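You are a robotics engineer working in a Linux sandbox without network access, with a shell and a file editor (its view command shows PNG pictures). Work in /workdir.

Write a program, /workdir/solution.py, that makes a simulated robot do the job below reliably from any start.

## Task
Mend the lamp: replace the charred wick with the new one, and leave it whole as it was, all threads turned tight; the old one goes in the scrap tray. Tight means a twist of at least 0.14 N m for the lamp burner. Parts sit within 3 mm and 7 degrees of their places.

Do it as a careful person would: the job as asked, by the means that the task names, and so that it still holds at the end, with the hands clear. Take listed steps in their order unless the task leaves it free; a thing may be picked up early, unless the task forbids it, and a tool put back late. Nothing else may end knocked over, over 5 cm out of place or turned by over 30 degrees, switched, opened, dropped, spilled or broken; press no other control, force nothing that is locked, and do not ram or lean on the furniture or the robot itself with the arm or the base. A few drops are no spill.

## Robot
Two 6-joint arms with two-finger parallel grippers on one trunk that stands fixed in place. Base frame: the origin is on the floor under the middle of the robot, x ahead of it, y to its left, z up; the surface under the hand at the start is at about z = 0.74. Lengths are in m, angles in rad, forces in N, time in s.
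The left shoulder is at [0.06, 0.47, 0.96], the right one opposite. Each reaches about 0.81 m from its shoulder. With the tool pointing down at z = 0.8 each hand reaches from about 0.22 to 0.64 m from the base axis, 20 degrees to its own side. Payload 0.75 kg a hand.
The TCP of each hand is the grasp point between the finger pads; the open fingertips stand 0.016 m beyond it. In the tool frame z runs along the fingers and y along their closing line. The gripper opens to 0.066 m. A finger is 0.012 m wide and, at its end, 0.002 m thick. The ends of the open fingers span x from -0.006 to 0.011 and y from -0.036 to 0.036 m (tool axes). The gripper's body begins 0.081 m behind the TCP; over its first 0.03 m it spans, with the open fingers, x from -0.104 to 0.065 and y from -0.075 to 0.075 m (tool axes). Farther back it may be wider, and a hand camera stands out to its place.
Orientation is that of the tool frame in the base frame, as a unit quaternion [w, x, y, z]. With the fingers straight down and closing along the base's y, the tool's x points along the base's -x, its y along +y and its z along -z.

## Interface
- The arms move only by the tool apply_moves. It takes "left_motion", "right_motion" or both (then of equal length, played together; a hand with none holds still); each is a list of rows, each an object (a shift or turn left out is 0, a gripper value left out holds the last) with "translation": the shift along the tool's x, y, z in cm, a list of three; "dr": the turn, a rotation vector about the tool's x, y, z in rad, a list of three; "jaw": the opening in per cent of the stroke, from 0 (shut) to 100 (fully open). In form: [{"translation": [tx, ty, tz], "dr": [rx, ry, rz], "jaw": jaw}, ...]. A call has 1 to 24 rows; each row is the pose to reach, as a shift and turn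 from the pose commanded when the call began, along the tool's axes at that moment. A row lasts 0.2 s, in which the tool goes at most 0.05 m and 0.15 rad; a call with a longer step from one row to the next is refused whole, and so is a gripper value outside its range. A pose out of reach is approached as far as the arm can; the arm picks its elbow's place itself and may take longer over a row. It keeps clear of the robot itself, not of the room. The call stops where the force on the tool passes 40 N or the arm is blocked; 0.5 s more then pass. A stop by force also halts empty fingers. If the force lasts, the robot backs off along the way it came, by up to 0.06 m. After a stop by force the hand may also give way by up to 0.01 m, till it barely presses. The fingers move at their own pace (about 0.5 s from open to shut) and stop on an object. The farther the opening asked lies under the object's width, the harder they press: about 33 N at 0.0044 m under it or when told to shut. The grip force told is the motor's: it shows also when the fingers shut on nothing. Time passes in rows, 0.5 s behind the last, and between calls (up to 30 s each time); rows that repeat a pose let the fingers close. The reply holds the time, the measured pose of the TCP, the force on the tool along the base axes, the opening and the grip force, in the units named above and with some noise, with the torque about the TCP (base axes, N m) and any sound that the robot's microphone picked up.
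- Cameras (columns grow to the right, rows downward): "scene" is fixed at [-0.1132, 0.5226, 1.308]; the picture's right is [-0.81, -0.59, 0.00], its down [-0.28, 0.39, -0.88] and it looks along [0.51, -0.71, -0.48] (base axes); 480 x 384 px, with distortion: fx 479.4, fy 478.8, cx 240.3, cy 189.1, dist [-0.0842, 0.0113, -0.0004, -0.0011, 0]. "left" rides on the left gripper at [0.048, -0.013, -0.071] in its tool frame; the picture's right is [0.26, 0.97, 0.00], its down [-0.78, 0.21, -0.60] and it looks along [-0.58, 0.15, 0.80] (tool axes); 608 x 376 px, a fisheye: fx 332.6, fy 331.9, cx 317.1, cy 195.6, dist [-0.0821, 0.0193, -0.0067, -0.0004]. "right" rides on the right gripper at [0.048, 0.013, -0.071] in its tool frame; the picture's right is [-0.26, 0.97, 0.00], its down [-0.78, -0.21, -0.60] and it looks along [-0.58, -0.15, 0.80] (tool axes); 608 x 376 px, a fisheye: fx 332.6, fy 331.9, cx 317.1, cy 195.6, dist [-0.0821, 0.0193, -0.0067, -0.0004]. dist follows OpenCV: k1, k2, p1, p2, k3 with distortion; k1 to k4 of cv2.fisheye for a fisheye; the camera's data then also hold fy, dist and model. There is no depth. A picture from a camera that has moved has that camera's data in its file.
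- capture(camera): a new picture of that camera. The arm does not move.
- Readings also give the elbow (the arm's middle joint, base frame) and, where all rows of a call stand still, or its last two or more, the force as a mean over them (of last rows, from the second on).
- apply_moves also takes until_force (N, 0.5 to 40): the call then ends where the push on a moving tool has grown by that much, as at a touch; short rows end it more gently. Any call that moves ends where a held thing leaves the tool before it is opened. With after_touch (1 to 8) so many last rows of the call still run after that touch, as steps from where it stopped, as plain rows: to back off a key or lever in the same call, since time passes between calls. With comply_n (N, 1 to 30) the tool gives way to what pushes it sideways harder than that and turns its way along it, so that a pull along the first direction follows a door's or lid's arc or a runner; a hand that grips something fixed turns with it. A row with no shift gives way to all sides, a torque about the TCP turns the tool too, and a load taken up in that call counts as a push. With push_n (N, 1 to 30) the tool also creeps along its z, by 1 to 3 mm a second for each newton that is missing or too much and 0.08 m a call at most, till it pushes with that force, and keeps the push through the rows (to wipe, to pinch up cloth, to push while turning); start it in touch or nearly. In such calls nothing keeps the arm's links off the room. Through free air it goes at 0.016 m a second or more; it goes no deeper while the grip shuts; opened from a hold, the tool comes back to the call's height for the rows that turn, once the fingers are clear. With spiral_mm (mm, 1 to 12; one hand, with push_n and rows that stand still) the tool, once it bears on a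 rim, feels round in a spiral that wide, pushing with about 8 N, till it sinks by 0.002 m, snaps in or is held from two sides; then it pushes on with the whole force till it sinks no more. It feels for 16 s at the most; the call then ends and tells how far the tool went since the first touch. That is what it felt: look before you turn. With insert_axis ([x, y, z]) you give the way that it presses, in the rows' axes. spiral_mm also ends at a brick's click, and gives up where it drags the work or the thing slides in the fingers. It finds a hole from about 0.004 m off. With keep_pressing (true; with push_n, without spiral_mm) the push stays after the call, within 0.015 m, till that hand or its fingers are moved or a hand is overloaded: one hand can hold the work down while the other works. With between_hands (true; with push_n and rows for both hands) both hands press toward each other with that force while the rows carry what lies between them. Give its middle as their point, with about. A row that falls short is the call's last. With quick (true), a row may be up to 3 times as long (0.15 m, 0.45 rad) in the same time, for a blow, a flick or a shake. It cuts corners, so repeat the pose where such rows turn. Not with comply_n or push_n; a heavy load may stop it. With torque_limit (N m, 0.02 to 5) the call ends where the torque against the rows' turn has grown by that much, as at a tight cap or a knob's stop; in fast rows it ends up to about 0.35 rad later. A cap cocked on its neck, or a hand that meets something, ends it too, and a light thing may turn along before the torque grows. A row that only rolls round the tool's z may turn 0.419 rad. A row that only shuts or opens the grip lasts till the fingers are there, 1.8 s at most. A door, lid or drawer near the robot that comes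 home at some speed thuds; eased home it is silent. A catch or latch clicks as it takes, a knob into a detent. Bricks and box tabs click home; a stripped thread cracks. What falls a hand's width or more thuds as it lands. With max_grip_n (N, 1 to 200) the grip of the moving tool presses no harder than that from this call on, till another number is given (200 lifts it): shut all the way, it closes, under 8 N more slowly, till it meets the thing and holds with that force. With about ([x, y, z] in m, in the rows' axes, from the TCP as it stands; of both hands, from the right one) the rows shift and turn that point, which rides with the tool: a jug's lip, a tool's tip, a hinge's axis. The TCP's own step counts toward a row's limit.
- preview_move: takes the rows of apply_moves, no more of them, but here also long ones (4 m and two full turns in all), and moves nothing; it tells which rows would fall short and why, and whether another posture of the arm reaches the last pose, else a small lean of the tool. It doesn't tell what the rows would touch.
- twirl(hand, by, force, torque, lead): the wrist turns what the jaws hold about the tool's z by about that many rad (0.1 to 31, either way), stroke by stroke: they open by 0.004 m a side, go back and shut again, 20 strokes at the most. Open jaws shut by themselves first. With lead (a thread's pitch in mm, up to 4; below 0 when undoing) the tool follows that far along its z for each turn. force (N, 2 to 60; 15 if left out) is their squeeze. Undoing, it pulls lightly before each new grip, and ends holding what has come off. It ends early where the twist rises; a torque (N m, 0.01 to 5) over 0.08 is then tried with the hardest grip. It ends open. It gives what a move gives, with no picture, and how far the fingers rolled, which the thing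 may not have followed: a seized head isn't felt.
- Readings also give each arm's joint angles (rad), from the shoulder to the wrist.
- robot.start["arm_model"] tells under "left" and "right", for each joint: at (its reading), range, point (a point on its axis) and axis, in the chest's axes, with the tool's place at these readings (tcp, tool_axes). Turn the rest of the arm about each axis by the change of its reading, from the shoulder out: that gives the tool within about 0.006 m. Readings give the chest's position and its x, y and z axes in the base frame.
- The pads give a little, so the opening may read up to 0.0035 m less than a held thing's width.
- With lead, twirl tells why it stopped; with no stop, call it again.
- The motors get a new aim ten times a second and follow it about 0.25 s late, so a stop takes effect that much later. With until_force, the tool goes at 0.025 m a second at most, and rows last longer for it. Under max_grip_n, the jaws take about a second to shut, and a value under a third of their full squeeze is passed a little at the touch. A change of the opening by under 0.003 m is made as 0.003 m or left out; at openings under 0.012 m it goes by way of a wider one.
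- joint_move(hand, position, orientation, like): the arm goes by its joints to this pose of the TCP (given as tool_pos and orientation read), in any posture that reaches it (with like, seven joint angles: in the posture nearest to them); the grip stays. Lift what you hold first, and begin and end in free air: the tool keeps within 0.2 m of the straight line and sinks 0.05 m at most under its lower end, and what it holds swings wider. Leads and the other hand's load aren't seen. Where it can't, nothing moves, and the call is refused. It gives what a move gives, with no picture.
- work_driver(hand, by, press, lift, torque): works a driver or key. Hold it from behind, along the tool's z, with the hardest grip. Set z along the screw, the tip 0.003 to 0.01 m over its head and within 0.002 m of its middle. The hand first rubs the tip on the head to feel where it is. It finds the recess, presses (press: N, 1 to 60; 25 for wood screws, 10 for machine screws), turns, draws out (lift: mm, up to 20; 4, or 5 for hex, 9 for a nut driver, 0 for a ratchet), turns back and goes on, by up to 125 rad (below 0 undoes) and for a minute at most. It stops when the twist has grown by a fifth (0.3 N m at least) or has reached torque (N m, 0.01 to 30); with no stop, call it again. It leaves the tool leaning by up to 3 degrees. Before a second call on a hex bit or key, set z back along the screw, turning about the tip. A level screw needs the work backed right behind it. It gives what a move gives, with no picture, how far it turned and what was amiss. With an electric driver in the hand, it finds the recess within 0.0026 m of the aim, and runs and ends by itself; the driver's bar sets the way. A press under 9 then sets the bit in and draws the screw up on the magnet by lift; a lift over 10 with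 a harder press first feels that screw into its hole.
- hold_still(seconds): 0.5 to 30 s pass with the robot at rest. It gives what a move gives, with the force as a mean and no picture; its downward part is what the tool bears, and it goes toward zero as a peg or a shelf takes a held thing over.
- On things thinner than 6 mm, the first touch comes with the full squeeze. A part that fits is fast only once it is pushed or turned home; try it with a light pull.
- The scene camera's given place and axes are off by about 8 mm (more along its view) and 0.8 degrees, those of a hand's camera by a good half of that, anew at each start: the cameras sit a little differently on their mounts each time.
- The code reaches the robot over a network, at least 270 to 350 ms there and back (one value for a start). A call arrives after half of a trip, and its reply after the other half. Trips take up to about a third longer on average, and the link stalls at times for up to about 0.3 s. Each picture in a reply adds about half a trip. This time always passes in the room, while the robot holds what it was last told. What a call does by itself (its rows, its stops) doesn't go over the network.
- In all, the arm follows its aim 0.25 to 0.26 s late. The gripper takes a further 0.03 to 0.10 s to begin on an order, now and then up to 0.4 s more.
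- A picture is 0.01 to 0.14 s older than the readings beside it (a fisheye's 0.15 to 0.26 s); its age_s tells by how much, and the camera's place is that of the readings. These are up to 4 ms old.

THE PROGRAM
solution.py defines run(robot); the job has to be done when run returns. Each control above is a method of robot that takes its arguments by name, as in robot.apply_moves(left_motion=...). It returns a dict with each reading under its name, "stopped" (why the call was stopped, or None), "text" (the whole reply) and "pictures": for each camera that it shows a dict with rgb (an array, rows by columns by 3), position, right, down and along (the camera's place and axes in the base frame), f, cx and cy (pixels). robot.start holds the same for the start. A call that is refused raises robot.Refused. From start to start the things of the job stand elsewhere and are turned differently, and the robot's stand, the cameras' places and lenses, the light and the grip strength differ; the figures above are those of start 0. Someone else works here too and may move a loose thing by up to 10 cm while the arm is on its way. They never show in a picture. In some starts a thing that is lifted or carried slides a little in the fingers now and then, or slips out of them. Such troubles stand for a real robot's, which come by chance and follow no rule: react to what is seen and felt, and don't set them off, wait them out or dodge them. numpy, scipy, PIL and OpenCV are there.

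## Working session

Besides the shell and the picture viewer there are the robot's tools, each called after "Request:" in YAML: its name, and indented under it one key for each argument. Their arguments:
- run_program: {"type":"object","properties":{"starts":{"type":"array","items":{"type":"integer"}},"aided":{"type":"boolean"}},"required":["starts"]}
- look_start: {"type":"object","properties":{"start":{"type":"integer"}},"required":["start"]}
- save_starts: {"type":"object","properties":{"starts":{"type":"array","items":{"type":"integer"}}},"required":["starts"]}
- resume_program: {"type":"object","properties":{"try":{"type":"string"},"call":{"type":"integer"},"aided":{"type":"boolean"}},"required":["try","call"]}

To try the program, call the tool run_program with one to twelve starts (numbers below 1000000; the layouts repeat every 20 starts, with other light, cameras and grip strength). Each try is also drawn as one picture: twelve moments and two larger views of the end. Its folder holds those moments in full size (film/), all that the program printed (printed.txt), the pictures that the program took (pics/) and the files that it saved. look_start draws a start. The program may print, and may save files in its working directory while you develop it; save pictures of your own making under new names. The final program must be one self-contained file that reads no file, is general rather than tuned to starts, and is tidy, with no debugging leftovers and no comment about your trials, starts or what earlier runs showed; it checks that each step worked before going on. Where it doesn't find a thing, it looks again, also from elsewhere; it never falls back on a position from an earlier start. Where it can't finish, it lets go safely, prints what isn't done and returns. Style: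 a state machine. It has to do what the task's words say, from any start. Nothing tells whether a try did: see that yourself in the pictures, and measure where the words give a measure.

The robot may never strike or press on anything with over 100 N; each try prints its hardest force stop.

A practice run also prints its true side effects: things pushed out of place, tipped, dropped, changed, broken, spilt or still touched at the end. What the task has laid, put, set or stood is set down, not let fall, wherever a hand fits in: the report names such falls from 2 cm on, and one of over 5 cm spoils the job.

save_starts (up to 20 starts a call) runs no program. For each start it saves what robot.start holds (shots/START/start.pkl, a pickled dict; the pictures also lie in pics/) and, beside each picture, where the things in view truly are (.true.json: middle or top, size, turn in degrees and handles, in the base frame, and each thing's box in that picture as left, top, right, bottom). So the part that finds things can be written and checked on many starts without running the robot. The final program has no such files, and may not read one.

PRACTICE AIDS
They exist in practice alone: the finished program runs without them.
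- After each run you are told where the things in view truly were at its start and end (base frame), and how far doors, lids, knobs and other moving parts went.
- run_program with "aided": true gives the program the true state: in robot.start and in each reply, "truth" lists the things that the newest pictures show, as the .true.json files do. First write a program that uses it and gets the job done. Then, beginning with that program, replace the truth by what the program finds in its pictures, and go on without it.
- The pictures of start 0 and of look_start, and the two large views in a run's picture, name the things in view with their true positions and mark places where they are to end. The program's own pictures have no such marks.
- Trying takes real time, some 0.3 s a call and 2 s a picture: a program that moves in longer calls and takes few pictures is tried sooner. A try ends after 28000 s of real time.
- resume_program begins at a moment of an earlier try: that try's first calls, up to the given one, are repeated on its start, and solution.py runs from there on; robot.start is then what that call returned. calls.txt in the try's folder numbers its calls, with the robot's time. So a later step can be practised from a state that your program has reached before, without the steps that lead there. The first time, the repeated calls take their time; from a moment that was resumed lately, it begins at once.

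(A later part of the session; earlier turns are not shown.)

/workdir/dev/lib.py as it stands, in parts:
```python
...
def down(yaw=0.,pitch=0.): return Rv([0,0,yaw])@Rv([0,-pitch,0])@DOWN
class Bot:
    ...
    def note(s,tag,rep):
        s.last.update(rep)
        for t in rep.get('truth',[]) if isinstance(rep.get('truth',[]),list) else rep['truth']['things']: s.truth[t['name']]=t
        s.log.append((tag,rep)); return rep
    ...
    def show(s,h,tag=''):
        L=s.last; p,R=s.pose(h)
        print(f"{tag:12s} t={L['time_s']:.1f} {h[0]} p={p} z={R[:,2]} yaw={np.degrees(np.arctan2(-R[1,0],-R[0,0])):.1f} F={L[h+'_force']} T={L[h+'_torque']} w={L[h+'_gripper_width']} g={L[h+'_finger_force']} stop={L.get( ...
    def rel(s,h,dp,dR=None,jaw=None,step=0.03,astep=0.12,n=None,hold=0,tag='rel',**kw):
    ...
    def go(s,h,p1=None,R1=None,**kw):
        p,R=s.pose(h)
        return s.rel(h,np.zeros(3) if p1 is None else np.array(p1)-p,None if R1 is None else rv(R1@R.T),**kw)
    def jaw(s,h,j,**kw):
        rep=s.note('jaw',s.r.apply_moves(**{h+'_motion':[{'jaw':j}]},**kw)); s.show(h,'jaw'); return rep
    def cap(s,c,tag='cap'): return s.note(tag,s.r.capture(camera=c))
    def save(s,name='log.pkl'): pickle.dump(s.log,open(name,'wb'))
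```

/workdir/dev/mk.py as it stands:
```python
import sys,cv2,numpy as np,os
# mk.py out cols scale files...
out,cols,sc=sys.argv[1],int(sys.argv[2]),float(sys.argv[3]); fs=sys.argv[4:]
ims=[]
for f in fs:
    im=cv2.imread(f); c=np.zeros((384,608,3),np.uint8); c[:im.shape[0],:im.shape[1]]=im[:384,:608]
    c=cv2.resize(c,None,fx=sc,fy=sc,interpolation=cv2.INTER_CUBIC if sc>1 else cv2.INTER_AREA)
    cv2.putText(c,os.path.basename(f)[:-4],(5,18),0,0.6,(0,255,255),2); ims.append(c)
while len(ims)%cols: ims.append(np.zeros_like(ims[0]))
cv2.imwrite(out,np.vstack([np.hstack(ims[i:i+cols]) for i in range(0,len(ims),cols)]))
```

View /workdir/view/a.png

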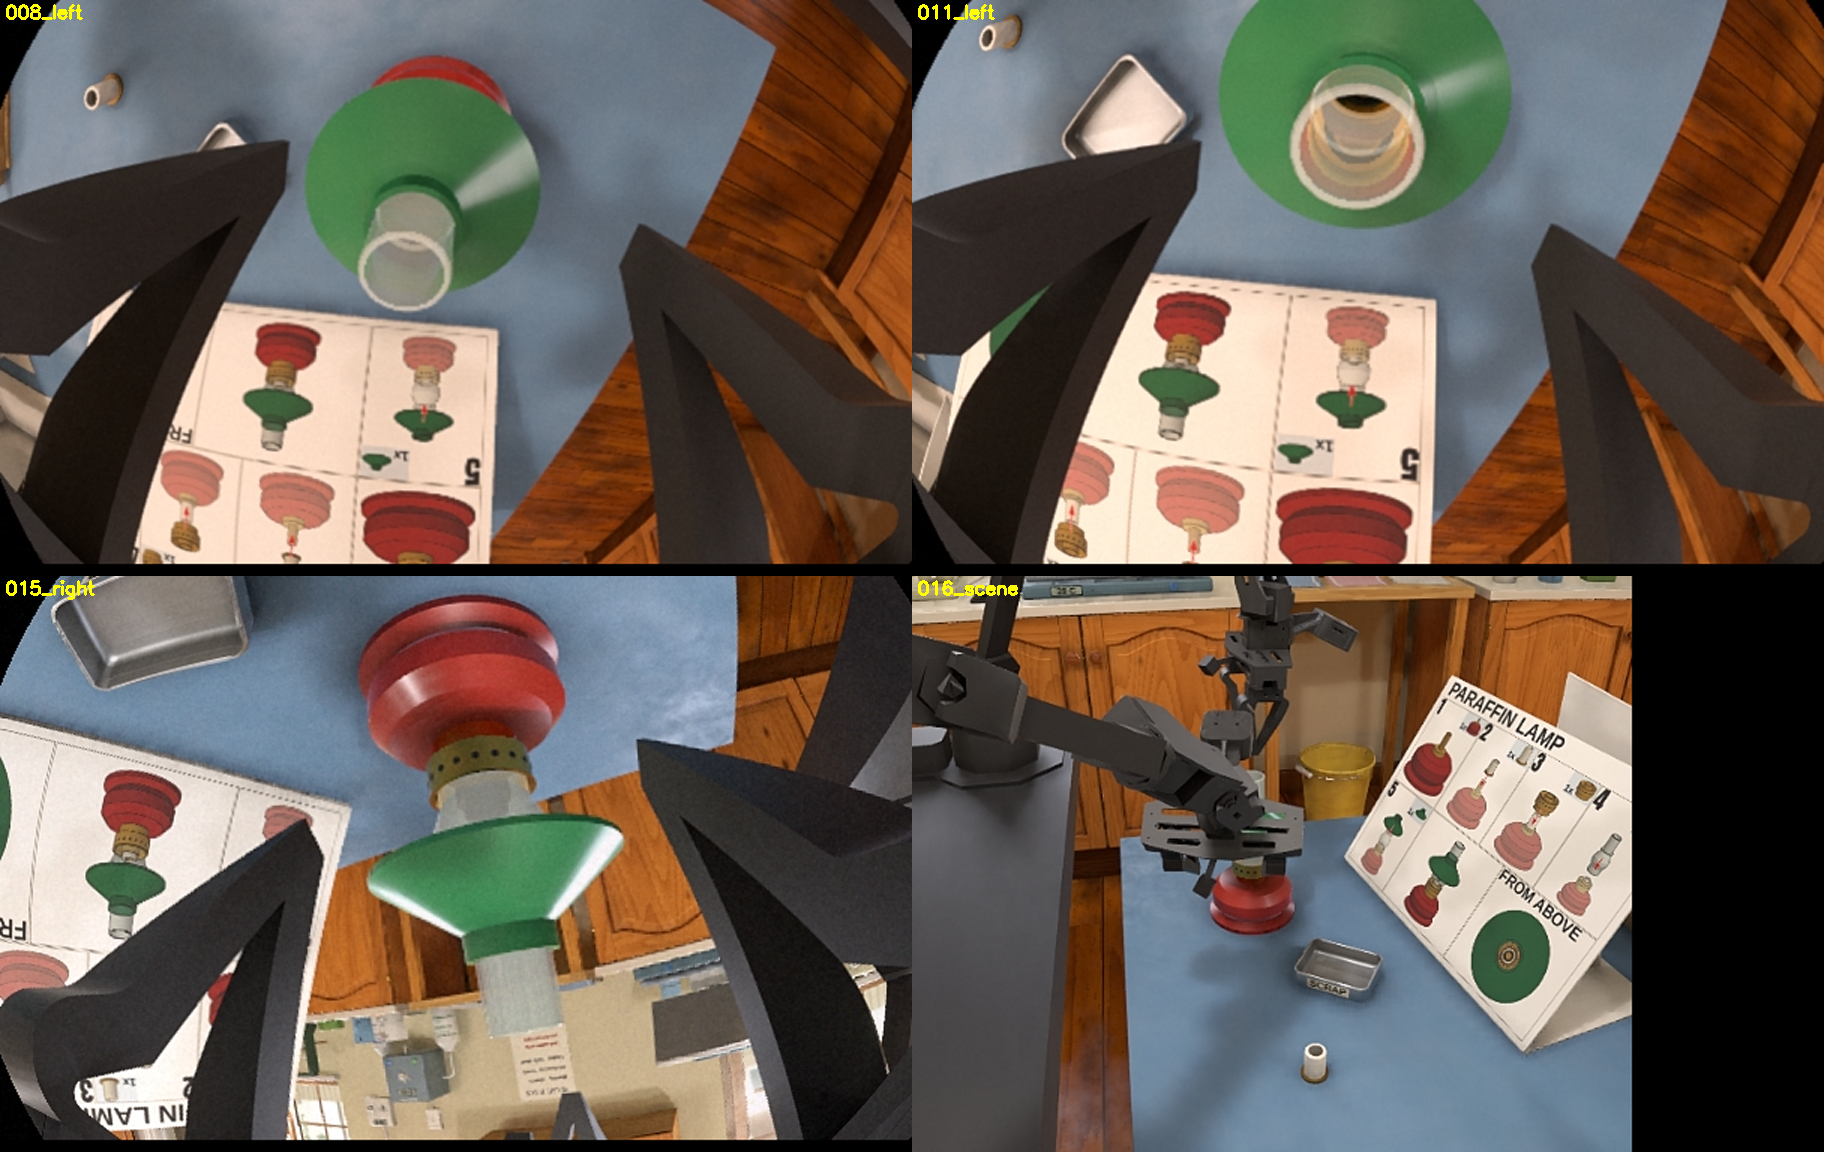

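```bash
cd /workdir; cat > dev/e2.py <<'E'
def run(robot):
    b=Bot(robot); h='left'
    L=np.array(b.truth['paraffin lamp foot']['centre'])
    yaw=np.arctan2(L[1]-0.47,L[0]-0.06); D=down(yaw)
    R=down(np.radians(62),np.radians(35))
    b.go('right',[L[0]-0.05,L[1]-0.17,0.95],R); b.go('right',[L[0]-0.05,L[1]-0.15,0.87],R)
    def to(p,R=D,n=2,**kw):
        for i in range(n): b.go(h,p,R,**kw)
    def pics(tag): b.cap('left',tag); b.cap('right',tag)
    to([L[0],L[1],0.98]); pics('above')
    to([L[0],L[1],0.905]); pics('at shade')
    b.jaw(h,0,max_grip_n=15); pics('shade gripped')
    to([L[0],L[1],0.95],n=1,step=0.01); pics('shade half')
    to([L[0],L[1],1.0],n=1,step=0.01); pics('shade up')
    S=L+[0.02,0.14,0]
    to([S[0],S[1],1.0]); to([S[0],S[1],0.80]); b.rel(h,[0,0,-0.03],until_force=5); b.jaw(h,100); b.cap('left'); 
    to([S[0],S[1],0.85],n=1); b.cap('left'); to([S[0],S[1],0.98],n=1)
    to([L[0],L[1],0.98]); pics('above chimney')
    to([L[0],L[1],0.92]); pics('at chimney')
    b.jaw(h,0,max_grip_n=15); pics('chimney gripped')
    to([L[0],L[1],0.96],n=1,step=0.01); pics('chimney up')
    S=L+[-0.09,0.12,0]
    to([S[0],S[1],0.96]); to([S[0],S[1],0.865]); b.cap('left'); b.rel(h,[0,0,-0.03],until_force=5); b.jaw(h,100); b.cap('left'); 
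    to([S[0],S[1],0.92],n=1); b.cap('left')
    to([L[0],L[1],0.92]); pics('above burner')
    to([L[0],L[1],0.86]); pics('above burner2')
    to([L[0],L[1],0.823]); pics('at burner')
    print(b.truth)
    r=b.note('twirl',robot.twirl(hand=h,by=-3.0,force=20,lead=-2)); print(r['text']); pics('twirled')
    print(b.truth)
    b.save()
E
cat dev/lib.py dev/e2.py > solution.py; python3 - <<'E'
import pickle
log=pickle.load(open('/workdir/runs/002_start7/log.pkl','rb'))
for t,r in log:
    if 'pictures' in r and r['pictures'] and t=='cap': print(list(r['pictures']), [(x['name'],x.get('box')) for x in r['truth']])
print([ (t,len(r.get('truth',[]))) for t,r in log][:8])
E
```

```text
['left'] [('new wick', None), ('lamp chimney', None), ('lamp shade', None), ('lamp burner', None), ('lamp scrap', None), ('paraffin lamp foot', None), ('scrap tray', None), ('mould side', None), ('mould side', None), ('long divider', None), ('leaflet', None)]
['left'] [('new wick', None), ('lamp chimney', None), ('lamp shade', None), ('lamp burner', None), ('lamp scrap', None), ('paraffin lamp foot', None), ('scrap tray', None), ('mould side', None), ('mould side', None), ('leaflet', None), ('long divider', None)]
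['left'] [('new wick', None), ('lamp chimney', None), ('lamp shade', None), ('lamp burner', None), ('charred wick', None), ('lamp scrap', None), ('paraffin lamp foot', None), ('scrap tray', None), ('leaflet', None), ('mould side', None), ('mould side', None), ('long divider', None)]
['right'] [('new wick', None), ('lamp chimney', None), ('lamp shade', None), ('lamp burner', None), ('charred wick', None), ('lamp scrap', None), ('paraffin lamp foot', None), ('scrap tray', None), ('leaflet', None), ('mould side', None)]
['scene'] [('new wick', None), ('lamp chimney', None), ('lamp shade', None), ('lamp burner', None), ('charred wick', None), ('lamp scrap', None), ('paraffin lamp foot', None), ('scrap tray', None), ('leaflet', None), ('mould side', None)]
[('start', 8), ('rel', 10), ('rel', 11), ('cap', 11), ('rel', 11), ('rel', 11), ('rel', 11), ('cap', 11)]
```

Request:
run_program:
  starts: [7]
  aided: true

```text
start 7: the program ran to its end; ended at 128 s after 68 calls; force stops 0; side effects: none; picture: runs/003_start7/film.png
truly, at the start (base frame, m): new wick middle [0.422, -0.172, 0.756], turned -174.0 degrees; lamp chimney middle [0.41, 0.12, 0.872], turned -90.0 degrees; lamp shade middle [0.41, 0.12, 0.88], turned -90.0 degrees; lamp burner middle [0.41, 0.12, 0.81], turned -90.0 degrees; lamp scrap top [0.485, -0.034, 0.744], turned -35.0 degrees; paraffin lamp foot middle [0.41, 0.12, 0.786], turned -90.0 degrees; scrap tray middle [0.485, -0.034, 0.751], turned -35.0 degrees; mould side middle [0.44, -0.369, 0.773], turned 180.0 degrees
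truly, at the end (base frame, m): new wick middle [0.422, -0.172, 0.756], turned -174.0 degrees; lamp chimney middle [0.327, 0.236, 0.803], turned -91.0 degrees; lamp shade middle [0.437, 0.261, 0.761], turned -89.0 degrees; lamp burner middle [0.41, 0.119, 0.811], turned 69.0 degrees; charred wick middle [0.41, 0.12, 0.818], turned -90.0 degrees; lamp scrap top [0.485, -0.034, 0.744], turned -35.0 degrees; paraffin lamp foot middle [0.41, 0.119, 0.786], turned -90.0 degrees; scrap tray middle [0.485, -0.034, 0.751], turned -35.0 degrees; leaflet middle [0.698, 0.031, 0.873], turned -80.0 degrees
ame': 'charred wick', 'centre': [0.41, 0.12, 0.818], 'size': [0.028, 0.027, 0.032], 'yaw': -90.0, 'tilt': 0, 'foot_top_z': [0.802, 0.834]}}
time_s: 127.2
left_tool_pos: [0.4108, 0.1144, 0.8081]
left_orientation: [-0.008, -0.454, 0.891, 0.01]
left_force: [4.5, -4.1, -0.7]
left_mean force: [3.55, -3.62, -0.17]
left_torque: [0.08, 0.09, 0.02]
left_gripper_width: 0.066
left_finger_force: 0.1
left_joint angles: [0.789, 0.705, 0.0, 1.358, 0.01, 1.101, 1.724]
left_elbow: [0.229, 0.3002, 1.15]
right_tool_pos: [0.3628, -0.0318, 0.8661]
right_orientation: [0.256, -0.489, 0.819, 0.155]
right_force: [-0.2, 0.2, 0.5]
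right_mean force: [-0.17, 0.36, 0.03]
right_torque: [-0.02, -0.02, 0.0]
right_gripper_width: 0.066
right_finger_force: 0.0
right_joint angles: [0.935, 0.426, 0.0, 1.78, 0.255, 0.342, -0.356]
right_elbow: [0.1659, -0.327, 1.208]
chest position: [0.0001, 0.0, 0.9602]
chest axes: [[1.0, 0.0, 0.0], [0.0, 1.0, 0.0], [0.0, 0.0, 1.0]]
fingers rolled: -3.002
strokes: 4
{'new wick': {'name': 'new wick', 'centre': [0.422, -0.172, 0.756], 'size': [0.028, 0.027, 0.032], 'yaw': -174.0, 'tilt': 0, 'foot_top_z': [0.74, 0.772]}, 'lamp chimney': {'name': 'lamp chimney', 'centre': [0.327, 0.236, 0.803], 'size': [0.057, 0.057, 0.126], 'yaw': -91.0, 'tilt': 0, 'foot_top_z': [0.74, 0.866]}, 'lamp shade': {'name': 'lamp shade', 'centre': [0.437, 0.261, 0.761], 'size': [0.118, 0.118, 0.042], 'yaw': -89.0, 'tilt': 0, 'foot_top_z': [0.74, 0.782]}, 'lamp burner': {'name': 'lamp burner', 'centre': [0.41, 0.119, 0.811], 'size': [0.052, 0.052, 0.033], 'yaw': 69.0, 'tilt': 0, 'foot_top_z': [0.795, 0.828]}, 'lamp scrap': {'name': 'lamp scrap', 'top': [0.485, -0.034, 0.744], 'size': [0.084, 0.064], 'yaw': -35.0}, 'paraffin lamp foot': {'name': 'paraffin lamp foot', 'centre': [0.41, 0.119, 0.786], 'size': [0.112, 0.112, 0.092], 'yaw': -90.0, 'tilt': 0, 'foot_top_z': [0.74, 0.832]}, 'scrap tray': {'name': 'scrap tray', 'centre': [0.485, -0.034, 0.751], 'size': [0.09, 0.07, 0.022], 'yaw': -35.0, 'tilt': 0, 'foot_top_z': [0.74, 0.762]}, 'mould side': {'name': 'mould side', 'centre': [0.44, -0.369, 0.773], 'size': [0.2, 0.013, 0.055], 'yaw': 180.0, 'tilt': 0, 'foot_top_z': [0.746, 0.801]}, 'leaflet': {'name': 'leaflet', 'centre': [0.698, 0.031, 0.873], 'size': [0.42, 0.193, 0.265], 'yaw': -80.0, 'tilt': 0, 'foot_top_z': [0.74, 1.005]}, 'charred wick': {'name': 'charred wick', 'centre': [0.41, 0.12, 0.818],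 'size': [0.028, 0.027, 0.032], 'yaw': -90.0, 'tilt': 0, 'foot_top_z': [0.802, 0.834]}}
```

```bash
cd /workdir; grep -E "^(rel|jaw)" runs/003_start7/printed.txt | cut -c1-170 | tail -42; P=runs/003_start7/pics; ls $P/*.png | xargs -n1 basename | tr '\n' ' '; F=$(ls $P/*_left.png $P/*_right.png | sort | grep -v 000_); python3 dev/mk.py view/a.png 4 0.8 $(echo $F | cut -d' ' -f1-12); python3 dev/mk.py view/b.png 4 0.8 $(echo $F | cut -d' ' -f13-32)
```

```text
rel          t=2.9 r p=[ 0.3572 -0.0488  0.9559] z=[ 0.2708  0.5141 -0.8138] yaw=62.0 F=[-1.2, 1.6, 3.1] T=[-0.05, 0.09, -0.05] w=0.066 g=0.1 stop=None
rel          t=4.4 r p=[ 0.3651 -0.0316  0.8701] z=[ 0.2782  0.506  -0.8164] yaw=61.3 F=[0.9, 1.0, 3.0] T=[-0.1, 0.09, -0.06] w=0.066 g=0.1 stop=None
rel          t=6.6 l p=[0.4082 0.1207 0.9801] z=[-0.0059  0.0067 -1.    ] yaw=-44.7 F=[-8.6, 8.0, -4.2] T=[0.0, -0.13, 0.07] w=0.066 g=0.0 stop=None
rel          t=7.7 l p=[0.4092 0.1196 0.98  ] z=[-0.0029  0.0034 -1.    ] yaw=-45.2 F=[-7.7, 6.8, -2.1] T=[0.04, 0.06, 0.12] w=0.066 g=0.1 stop=None
rel          t=10.1 l p=[0.4146 0.1172 0.9096] z=[ 0.0106 -0.0109 -0.9999] yaw=-45.2 F=[1.1, -1.6, 3.0] T=[0.01, 0.12, 0.07] w=0.066 g=0.0 stop=None
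rel          t=11.2 l p=[0.41   0.1218 0.9007] z=[-0.0029  0.0034 -1.    ] yaw=-45.2 F=[2.9, -4.5, 0.9] T=[0.05, 0.09, 0.04] w=0.066 g=0.0 stop=None
jaw          t=15.2 l p=[0.4081 0.1205 0.9047] z=[-0.0008 -0.0018 -1.    ] yaw=-45.4 F=[2.2, -2.4, 5.6] T=[0.14, 0.07, -0.05] w=0.0401 g=14.9 stop=None
rel          t=18.1 l p=[0.4072 0.1214 0.931 ] z=[-0.0249  0.0234 -0.9994] yaw=-45.3 F=[0.7, -0.2, -5.5] T=[-0.05, 0.0, -0.08] w=0.0399 g=14.7 stop=None
rel          t=21.4 l p=[0.4089 0.1211 1.0018] z=[-0.0011  0.0026 -1.    ] yaw=-44.8 F=[-0.2, -0.7, -5.7] T=[-0.1, -0.03, -0.09] w=0.0399 g=14.6 stop=None
rel          t=24.3 l p=[0.432  0.2576 1.0054] z=[ 0.0111 -0.0153 -0.9998] yaw=-44.0 F=[9.1, -5.6, 0.8] T=[0.1, 0.07, 0.08] w=0.0399 g=14.9 stop=None
rel          t=25.3 l p=[0.4295 0.2598 1.0017] z=[ 0.0014 -0.0071 -1.    ] yaw=-45.2 F=[5.3, -3.8, 0.2] T=[-0.12, -0.07, 0.07] w=0.0399 g=15.0 stop=None
rel          t=27.6 l p=[0.4325 0.2588 0.8082] z=[ 0.0143 -0.0125 -0.9998] yaw=-45.2 F=[0.5, -0.1, 2.4] T=[0.07, 0.04, 0.1] w=0.0399 g=13.9 stop=None
rel          t=28.6 l p=[0.431  0.2618 0.7996] z=[ 0.0034  0.0029 -1.    ] yaw=-45.3 F=[2.0, 0.4, 2.0] T=[-0.01, 0.09, -0.03] w=0.0399 g=15.2 stop=None
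rel          t=30.5 l p=[0.4322 0.2608 0.7861] z=[ 0.0079  0.0032 -1.    ] yaw=-45.5 F=[-0.5, 0.4, 0.2] T=[0.07, -0.31, -0.04] w=0.0399 g=14.4 stop=stopped in row 2 (left
jaw          t=31.8 l p=[0.4317 0.2607 0.7863] z=[ 0.0078  0.0032 -1.    ] yaw=-45.4 F=[-0.3, -1.0, 1.0] T=[0.01, -0.1, 0.02] w=0.066 g=0.1 stop=None
rel          t=33.7 l p=[0.4255 0.263  0.8401] z=[-0.0169  0.0114 -0.9998] yaw=-45.2 F=[-0.5, -0.6, -4.9] T=[0.01, -0.1, -0.08] w=0.066 g=0.1 stop=None
rel          t=36.1 l p=[0.4305 0.2597 0.9795] z=[-0.0029  0.0034 -1.    ] yaw=-44.8 F=[1.1, 0.2, -4.1] T=[0.03, -0.06, 0.02] w=0.066 g=0.0 stop=None
rel          t=37.9 l p=[0.4096 0.1207 0.99  ] z=[ 0.0166 -0.0069 -0.9998] yaw=-45.0 F=[-8.4, 8.7, -3.1] T=[-0.09, 0.01, -0.09] w=0.066 g=0.0 stop=None
rel          t=39.0 l p=[0.4114 0.1191 0.984 ] z=[ 0.0145 -0.0017 -0.9999] yaw=-45.0 F=[-2.3, 2.1, 1.9] T=[0.13, 0.01, 0.05] w=0.066 g=0.1 stop=None
rel          t=41.5 l p=[0.4117 0.1165 0.9222] z=[ 0.0032 -0.0078 -1.    ] yaw=-45.0 F=[0.6, -1.1, 2.9] T=[0.1, 0.01, 0.07] w=0.066 g=0.0 stop=None
rel          t=42.5 l p=[0.4087 0.1196 0.9165] z=[-0.0092  0.0038 -0.9999] yaw=-45.2 F=[2.8, -3.7, 2.6] T=[0.01, 0.04, 0.12] w=0.066 g=0.0 stop=None
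jaw          t=46.2 l p=[0.4092 0.1203 0.9155] z=[-0.0092  0.0038 -1.    ] yaw=-45.1 F=[1.2, -3.9, 3.3] T=[0.05, 0.11, 0.04] w=0.033 g=12.8 stop=None
rel          t=49.0 l p=[0.4066 0.1228 0.9455] z=[-0.0286  0.0249 -0.9993] yaw=-45.0 F=[0.0, -0.5, -5.3] T=[-0.13, -0.04, -0.05] w=0.0325 g=15.5 stop=None
rel          t=51.9 l p=[0.32   0.2367 0.9683] z=[ 0.0165 -0.0176 -0.9997] yaw=-44.9 F=[5.5, -5.8, 0.5] T=[0.04, 0.14, 0.14] w=0.0325 g=15.4 stop=None
rel          t=53.0 l p=[0.3197 0.2403 0.9651] z=[ 0.0169 -0.0113 -0.9998] yaw=-45.0 F=[-0.3, -1.0, 2.6] T=[0.02, 0.14, 0.14] w=0.0325 g=15.5 stop=None
rel          t=54.6 l p=[0.3211 0.2411 0.8657] z=[ 0.0037 -0.0015 -1.    ] yaw=-45.0 F=[0.4, -1.1, 2.9] T=[0.04, 0.05, 0.11] w=0.0325 g=15.3 stop=None
rel          t=55.7 l p=[0.3201 0.2406 0.8629] z=[-0.0045 -0.0003 -1.    ] yaw=-44.8 F=[-1.7, 0.5, 1.1] T=[0.01, -0.1, -0.06] w=0.0325 g=15.6 stop=None
rel          t=58.2 l p=[0.3207 0.2403 0.8456] z=[-0.0045 -0.0003 -1.    ] yaw=-44.7 F=[-0.1, 0.2, -4.1] T=[-0.1, -0.04, 0.01] w=0.0318 g=13.3 stop=stopped in row 2 (left
jaw          t=59.5 l p=[0.3195 0.2417 0.8458] z=[-0.0122  0.0072 -0.9999] yaw=-44.9 F=[0.0, -0.8, -1.2] T=[-0.04, -0.12, 0.08] w=0.0658 g=0.1 stop=None
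rel          t=61.4 l p=[0.3176 0.2431 0.9119] z=[-0.0143  0.0124 -0.9998] yaw=-44.9 F=[0.1, 0.9, -4.5] T=[-0.1, 0.0, -0.06] w=0.0658 g=0.0 stop=None
rel          t=64.1 l p=[0.4125 0.1219 0.9321] z=[ 0.0103 -0.0064 -0.9999] yaw=-44.8 F=[-8.1, 8.7, -0.9] T=[-0.06, -0.07, -0.11] w=0.0658 g=0.1 stop=None
rel          t=65.1 l p=[0.4139 0.1177 0.9247] z=[ 0.0143 -0.0124 -0.9998] yaw=-44.9 F=[0.0, 0.4, 2.7] T=[0.1, -0.01, 0.01] w=0.0658 g=0.0 stop=None
rel          t=67.6 l p=[0.409  0.1192 0.8594] z=[-0.0018  0.0008 -1.    ] yaw=-45.0 F=[0.8, -0.9, 3.0] T=[0.04, 0.08, 0.04] w=0.0658 g=0.1 stop=None
rel          t=68.6 l p=[0.4086 0.1196 0.8586] z=[-0.0029  0.0034 -1.    ] yaw=-45.1 F=[-3.4, 2.7, 2.1] T=[-0.04, -0.07, 0.07] w=0.0658 g=0.1 stop=None
rel          t=70.9 l p=[0.4101 0.1185 0.8242] z=[ 0.0026  0.0011 -1.    ] yaw=-45.0 F=[0.9, -1.7, 2.2] T=[0.0, 0.06, 0.01] w=0.0658 g=0.1 stop=None
rel          t=72.0 l p=[0.4098 0.1187 0.8225] z=[ 0.0026  0.0011 -1.    ] yaw=-45.0 F=[0.9, -2.1, 2.9] T=[0.14, 0.03, 0.08] w=0.0658 g=0.0 stop=None
000_left.png 000_right.png 000_scene.png 006_left.png 007_right.png 010_left.png 011_right.png 014_left.png 015_right.png 018_left.png 019_right.png 021_left.png 022_right.png 031_left.png 033_left.png 038_left.png 039_right.png 043_left.png 044_right.png 046_left.png 048_right.png 050_left.png 051_right.png 057_left.png 061_left.png 063_left.png 067_left.png 068_right.png 071_left.png 072_right.png 076_left.png 077_right.png 080_left.png 081_right.png 
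```

View /workdir/view/a.png

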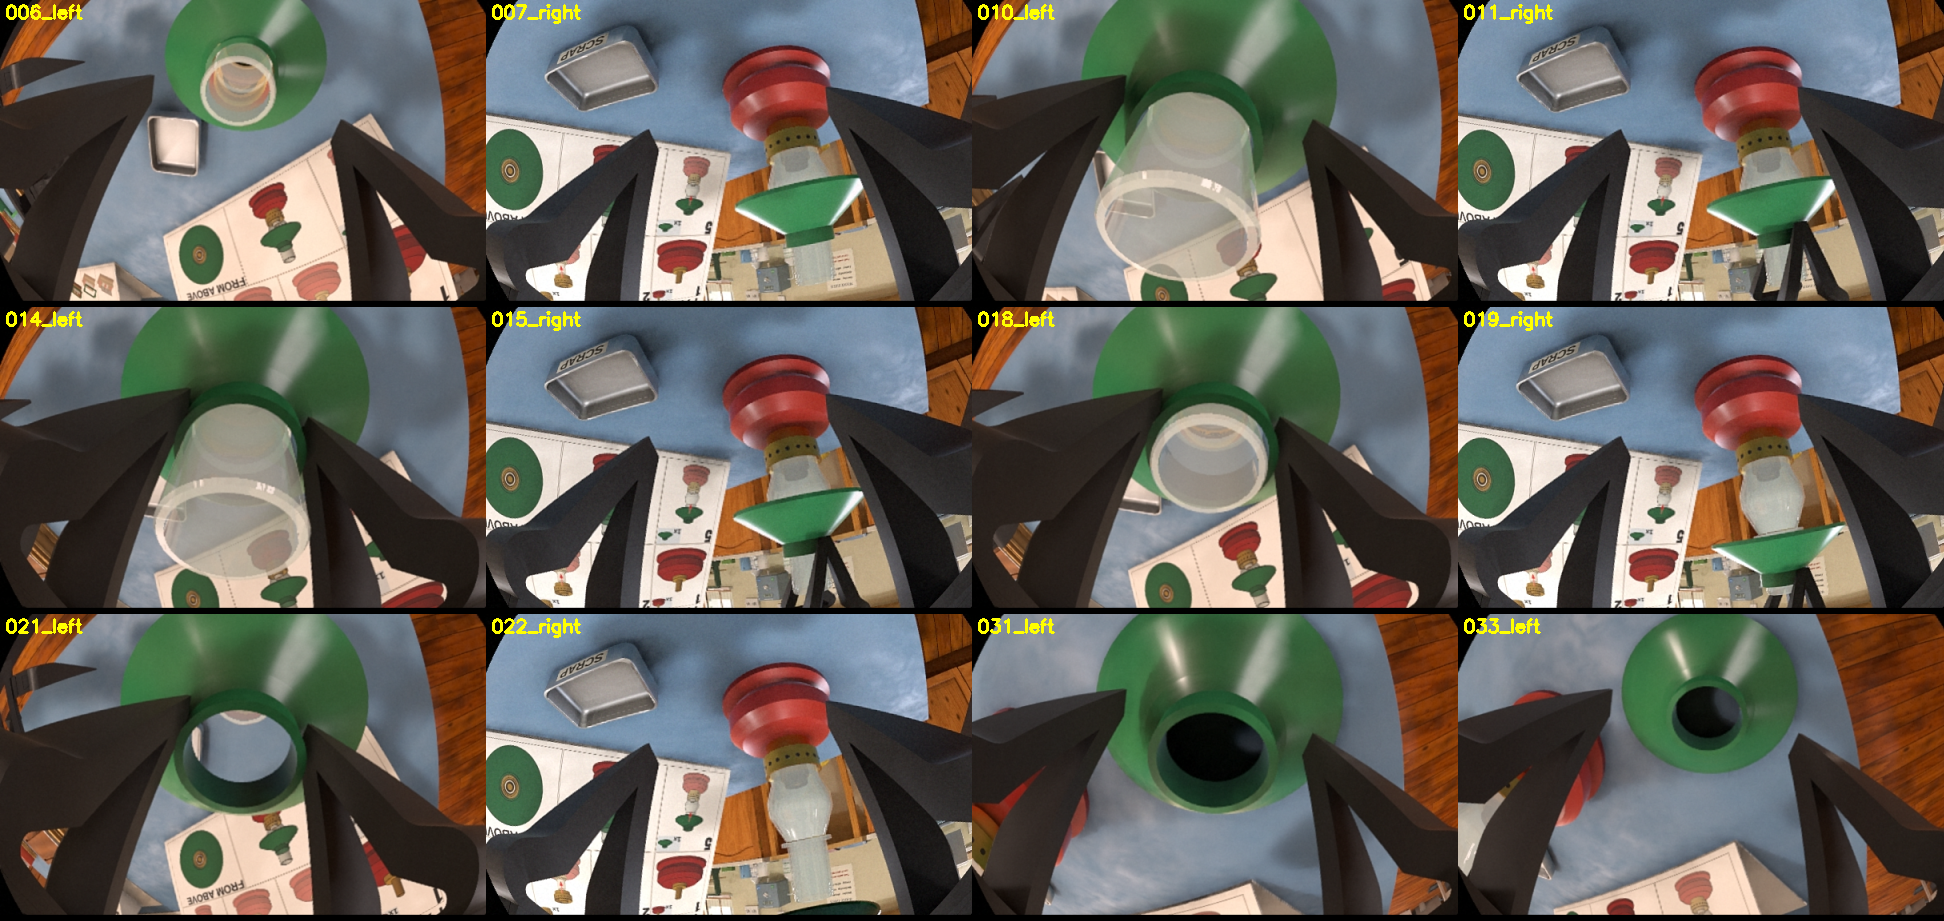

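View /workdir/view/b.png

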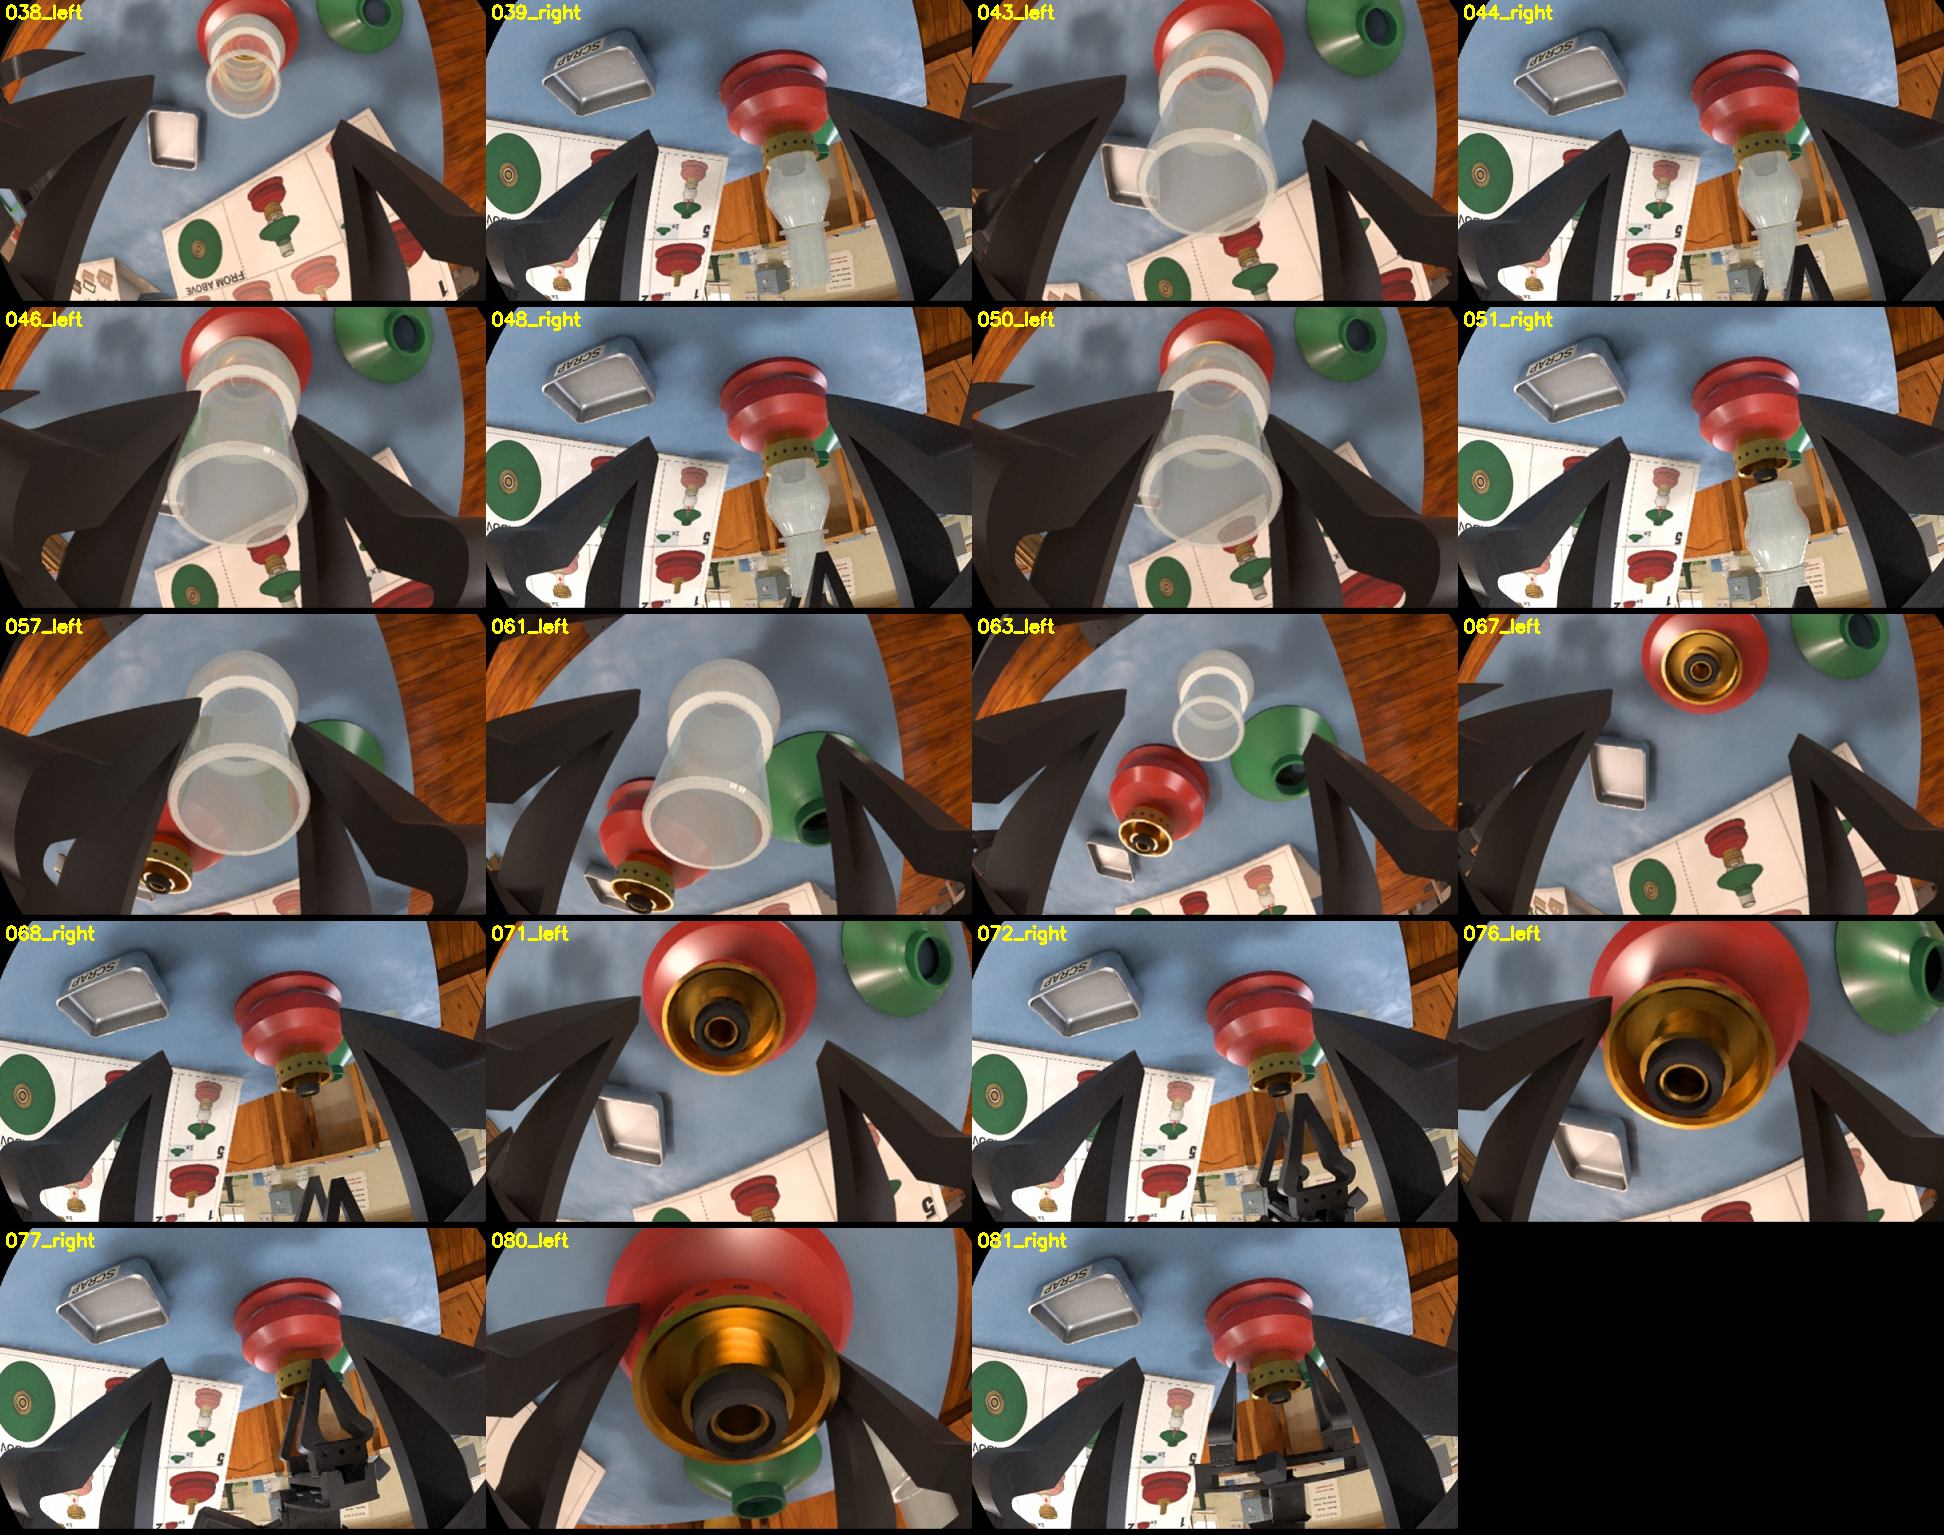

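```bash
cd /workdir; tail -4 runs/003_start7/calls.txt; cat > dev/e3.py <<'E'
def run(robot):
    b=Bot(robot); h='left'
    b.note('h',robot.hold_still(seconds=0.5))
    b.cap('right')
    L=np.array(b.truth['paraffin lamp foot']['centre'])
    yaw=np.arctan2(L[1]-0.47,L[0]-0.06); D=down(yaw)
    def to(p,R=D,n=2,**kw):
        for i in range(n): b.go(h,p,R,**kw)
    def pics(tag): b.cap('left',tag); b.cap('right',tag)
    def tr(*n):
        for k in n: t=b.truth[k]; print('    ',k,t['centre'],t['yaw'],t['tilt'])
    to([L[0],L[1],0.823],n=1)
    for i in range(3):
        r=b.note('twirl',robot.twirl(hand=h,by=-6.0,force=20,lead=-2.5)); print(r['text'].split('chest axes')[1][50:]); b.show(h); b.cap('right'); tr('lamp burner','paraffin lamp foot')
        if r['left_gripper_width']<0.06: break
    pics('off')
    b.rel(h,[0,0,0.03],step=0.01); pics('up1'); tr('lamp burner','charred wick')
    b.rel(h,[0,0,0.035],step=0.01); pics('up2'); tr('lamp burner','charred wick')
    S=L+[-0.10,0.02,0]
    to([S[0],S[1],0.88],n=1); to([S[0],S[1],0.78],n=1); b.rel(h,[0,0,-0.03],until_force=5); b.jaw(h,100); b.cap('left'); 
    to([S[0],S[1],0.82],n=1); b.cap('left');to([S[0],S[1],0.88],n=1)
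    to([L[0],L[1],0.87]); pics('above wick')
    to([L[0],L[1],0.828]); pics('at wick')
    b.jaw(h,0,max_grip_n=15); pics('wick gripped')
    b.rel(h,[0,0,0.03],step=0.005); pics('up1'); tr('charred wick','paraffin lamp foot')
    b.rel(h,[0,0,0.03],step=0.005); pics('up2'); tr('charred wick','paraffin lamp foot')
    T=np.array(b.truth['scrap tray']['centre'])
    S=L+[-0.08,-0.07,0]
    to([S[0],S[1],0.88],n=1); b.cap('right'); to([S[0],S[1],0.78],n=1); b.rel(h,[0,0,-0.03],until_force=5); b.jaw(h,100); b.cap('left'); 
    to([S[0],S[1],0.82],n=1); b.cap('left');to([S[0],S[1],0.88],n=1)
    to([L[0],L[1],0.87]); pics('above tube')
    to([L[0]-0.04,L[1]+0.04,0.86]); pics('above tube')
    to([L[0]-0.04,L[1]+0.04,0.98])
    b.go('right',[L[0]-0.04,L[1]-0.075,0.80],down(np.radians(62),np.radians(42))); b.cap('right','close')
    b.save()
E
cat dev/lib.py dev/e3.py > solution.py
```

```text
65 72.8 s capture
66 127.2 s twirl
67 127.5 s capture
68 128.0 s capture
```

Request:
resume_program:
  try: "003_start7"
  call: 66
  aided: true

```text
start 7: the program ran to its end; ended at 323 s after 63 calls; force stops 0; side effects: none; picture: runs/004_start7/film.png
truly, at the start (base frame, m): new wick middle [0.422, -0.172, 0.756], turned -174.0 degrees; lamp chimney middle [0.41, 0.12, 0.872], turned -90.0 degrees; lamp shade middle [0.41, 0.12, 0.88], turned -90.0 degrees; lamp burner middle [0.41, 0.12, 0.81], turned -90.0 degrees; lamp scrap top [0.485, -0.034, 0.744], turned -35.0 degrees; paraffin lamp foot middle [0.41, 0.12, 0.786], turned -90.0 degrees; scrap tray middle [0.485, -0.034, 0.751], turned -35.0 degrees; mould side middle [0.44, -0.369, 0.773], turned 180.0 degrees
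truly, at the end (base frame, m): new wick middle [0.422, -0.172, 0.756], turned -174.0 degrees; lamp chimney middle [0.327, 0.236, 0.803], turned -91.0 degrees; lamp shade middle [0.437, 0.261, 0.761], turned -89.0 degrees; lamp burner middle [0.411, 0.128, 0.812], turned -112.0 degrees; charred wick middle [0.411, 0.129, 0.818], turned -96.0 degrees; lamp scrap top [0.485, -0.034, 0.744], turned -35.0 degrees; paraffin lamp foot middle [0.411, 0.128, 0.786], turned -100.0 degrees; scrap tray middle [0.485, -0.034, 0.751], turned -35.0 degrees; leaflet middle [0.698, 0.031, 0.873], turned -80.0 degrees; mould side middle [0.44, -0.369, 0.773], turned 180.0 degrees

rel          t=298.7 l p=[0.4063 0.1236 0.8721] z=[-0.0186  0.0229 -0.9996] yaw=-45.3 F=[3.2, -3.5, 1.0] T=[0.05, 0.08, 0.04] w=0.0 g=4.9 stop=stopped in row 7 (left hand): the held thing left the tool; the commanded pose is now the measured one
     charred wick [0.411, 0.129, 0.818] -96.0 0
     paraffin lamp foot [0.411, 0.128, 0.786] -100.0 0
rel          t=301.4 l p=[0.3382 0.0598 0.8781] z=[-0.0026  0.0204 -0.9998] yaw=-43.6 F=[-3.0, 11.0, -2.4] T=[-0.24, 0.27, 0.14] w=0.0 g=26.1 stop=None
rel          t=303.6 l p=[0.3393 0.024  0.8212] z=[ 0.0455 -0.0989 -0.9941] yaw=-44.9 F=[-1.0, 5.1, 26.1] T=[-1.76, 0.88, -0.28] w=0.0 g=25.6 stop=None
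rel          t=305.4 l p=[0.3394 0.0208 0.8164] z=[ 0.0501 -0.1137 -0.9923] yaw=-44.9 F=[-2.3, 2.8, 0.8] T=[-0.19, 0.03, -0.05] w=0.0 g=25.9 stop=stopped in row 2 (left hand): the force on the tool changed by as much as was asked (hand on the other arm); the commanded pose now lies on the row's line, as far along as the tool got
jaw          t=306.8 l p=[0.3418 0.0225 0.8164] z=[ 0.0518 -0.1099 -0.9926] yaw=-44.7 F=[0.9, -0.1, 0.1] T=[0.07, 0.13, -0.08] w=0.066 g=0.0 stop=None
rel          t=308.6 l p=[0.3288 0.0468 0.8133] z=[-0.0055  0.0023 -1.    ] yaw=-45.2 F=[6.1, -10.5, -3.5] T=[-0.12, 0.0, 0.05] w=0.066 g=0.0 stop=None
rel          t=310.6 l p=[0.3227 0.0595 0.8536] z=[-0.0371  0.0565 -0.9977] yaw=-45.0 F=[4.6, -5.3, -17.8] T=[0.73, 0.65, 0.05] w=0.066 g=0.1 stop=None
rel          t=312.2 l p=[0.4121 0.1126 0.8928] z=[ 0.025  -0.0493 -0.9985] yaw=-44.9 F=[-0.8, 0.8, -4.7] T=[-0.03, -0.1, 0.06] w=0.066 g=0.1 stop=None
rel          t=313.4 l p=[0.4124 0.1161 0.8825] z=[ 0.0131 -0.0206 -0.9997] yaw=-45.3 F=[-3.3, 3.2, 1.3] T=[0.0, 0.09, -0.01] w=0.066 g=0.0 stop=None
rel          t=315.8 l p=[0.3721 0.1578 0.8531] z=[-0.0032  0.0078 -1.    ] yaw=-45.0 F=[7.0, -6.5, -2.5] T=[0.04, 0.07, 0.0] w=0.066 g=0.0 stop=None
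rel          t=316.9 l p=[0.3706 0.1581 0.8598] z=[-0.0008 -0.0018 -1.    ] yaw=-44.8 F=[7.0, -7.7, -3.1] T=[0.02, -0.06, 0.02] w=0.066 g=0.0 stop=None
rel          t=319.8 l p=[0.3659 0.1622 0.9757] z=[-0.0103  0.0065 -0.9999] yaw=-45.3 F=[-0.3, -1.2, -5.5] T=[-0.01, -0.09, 0.11] w=0.066 g=0.1 stop=None
rel          t=320.8 l p=[0.3695 0.1603 0.9819] z=[ 0.0045  0.0003 -1.    ] yaw=-45.4 F=[-0.1, 1.1, -4.5] T=[-0.06, 0.03, 0.0] w=0.066 g=0.1 stop=None
rel          t=322.5 r p=[0.3681 0.0382 0.7957] z=[ 0.3108  0.5733 -0.7581] yaw=61.6 F=[-5.4, -5.5, 4.0] T=[-0.08, 0.12, 0.04] w=0.066 g=0.2 stop=None
```

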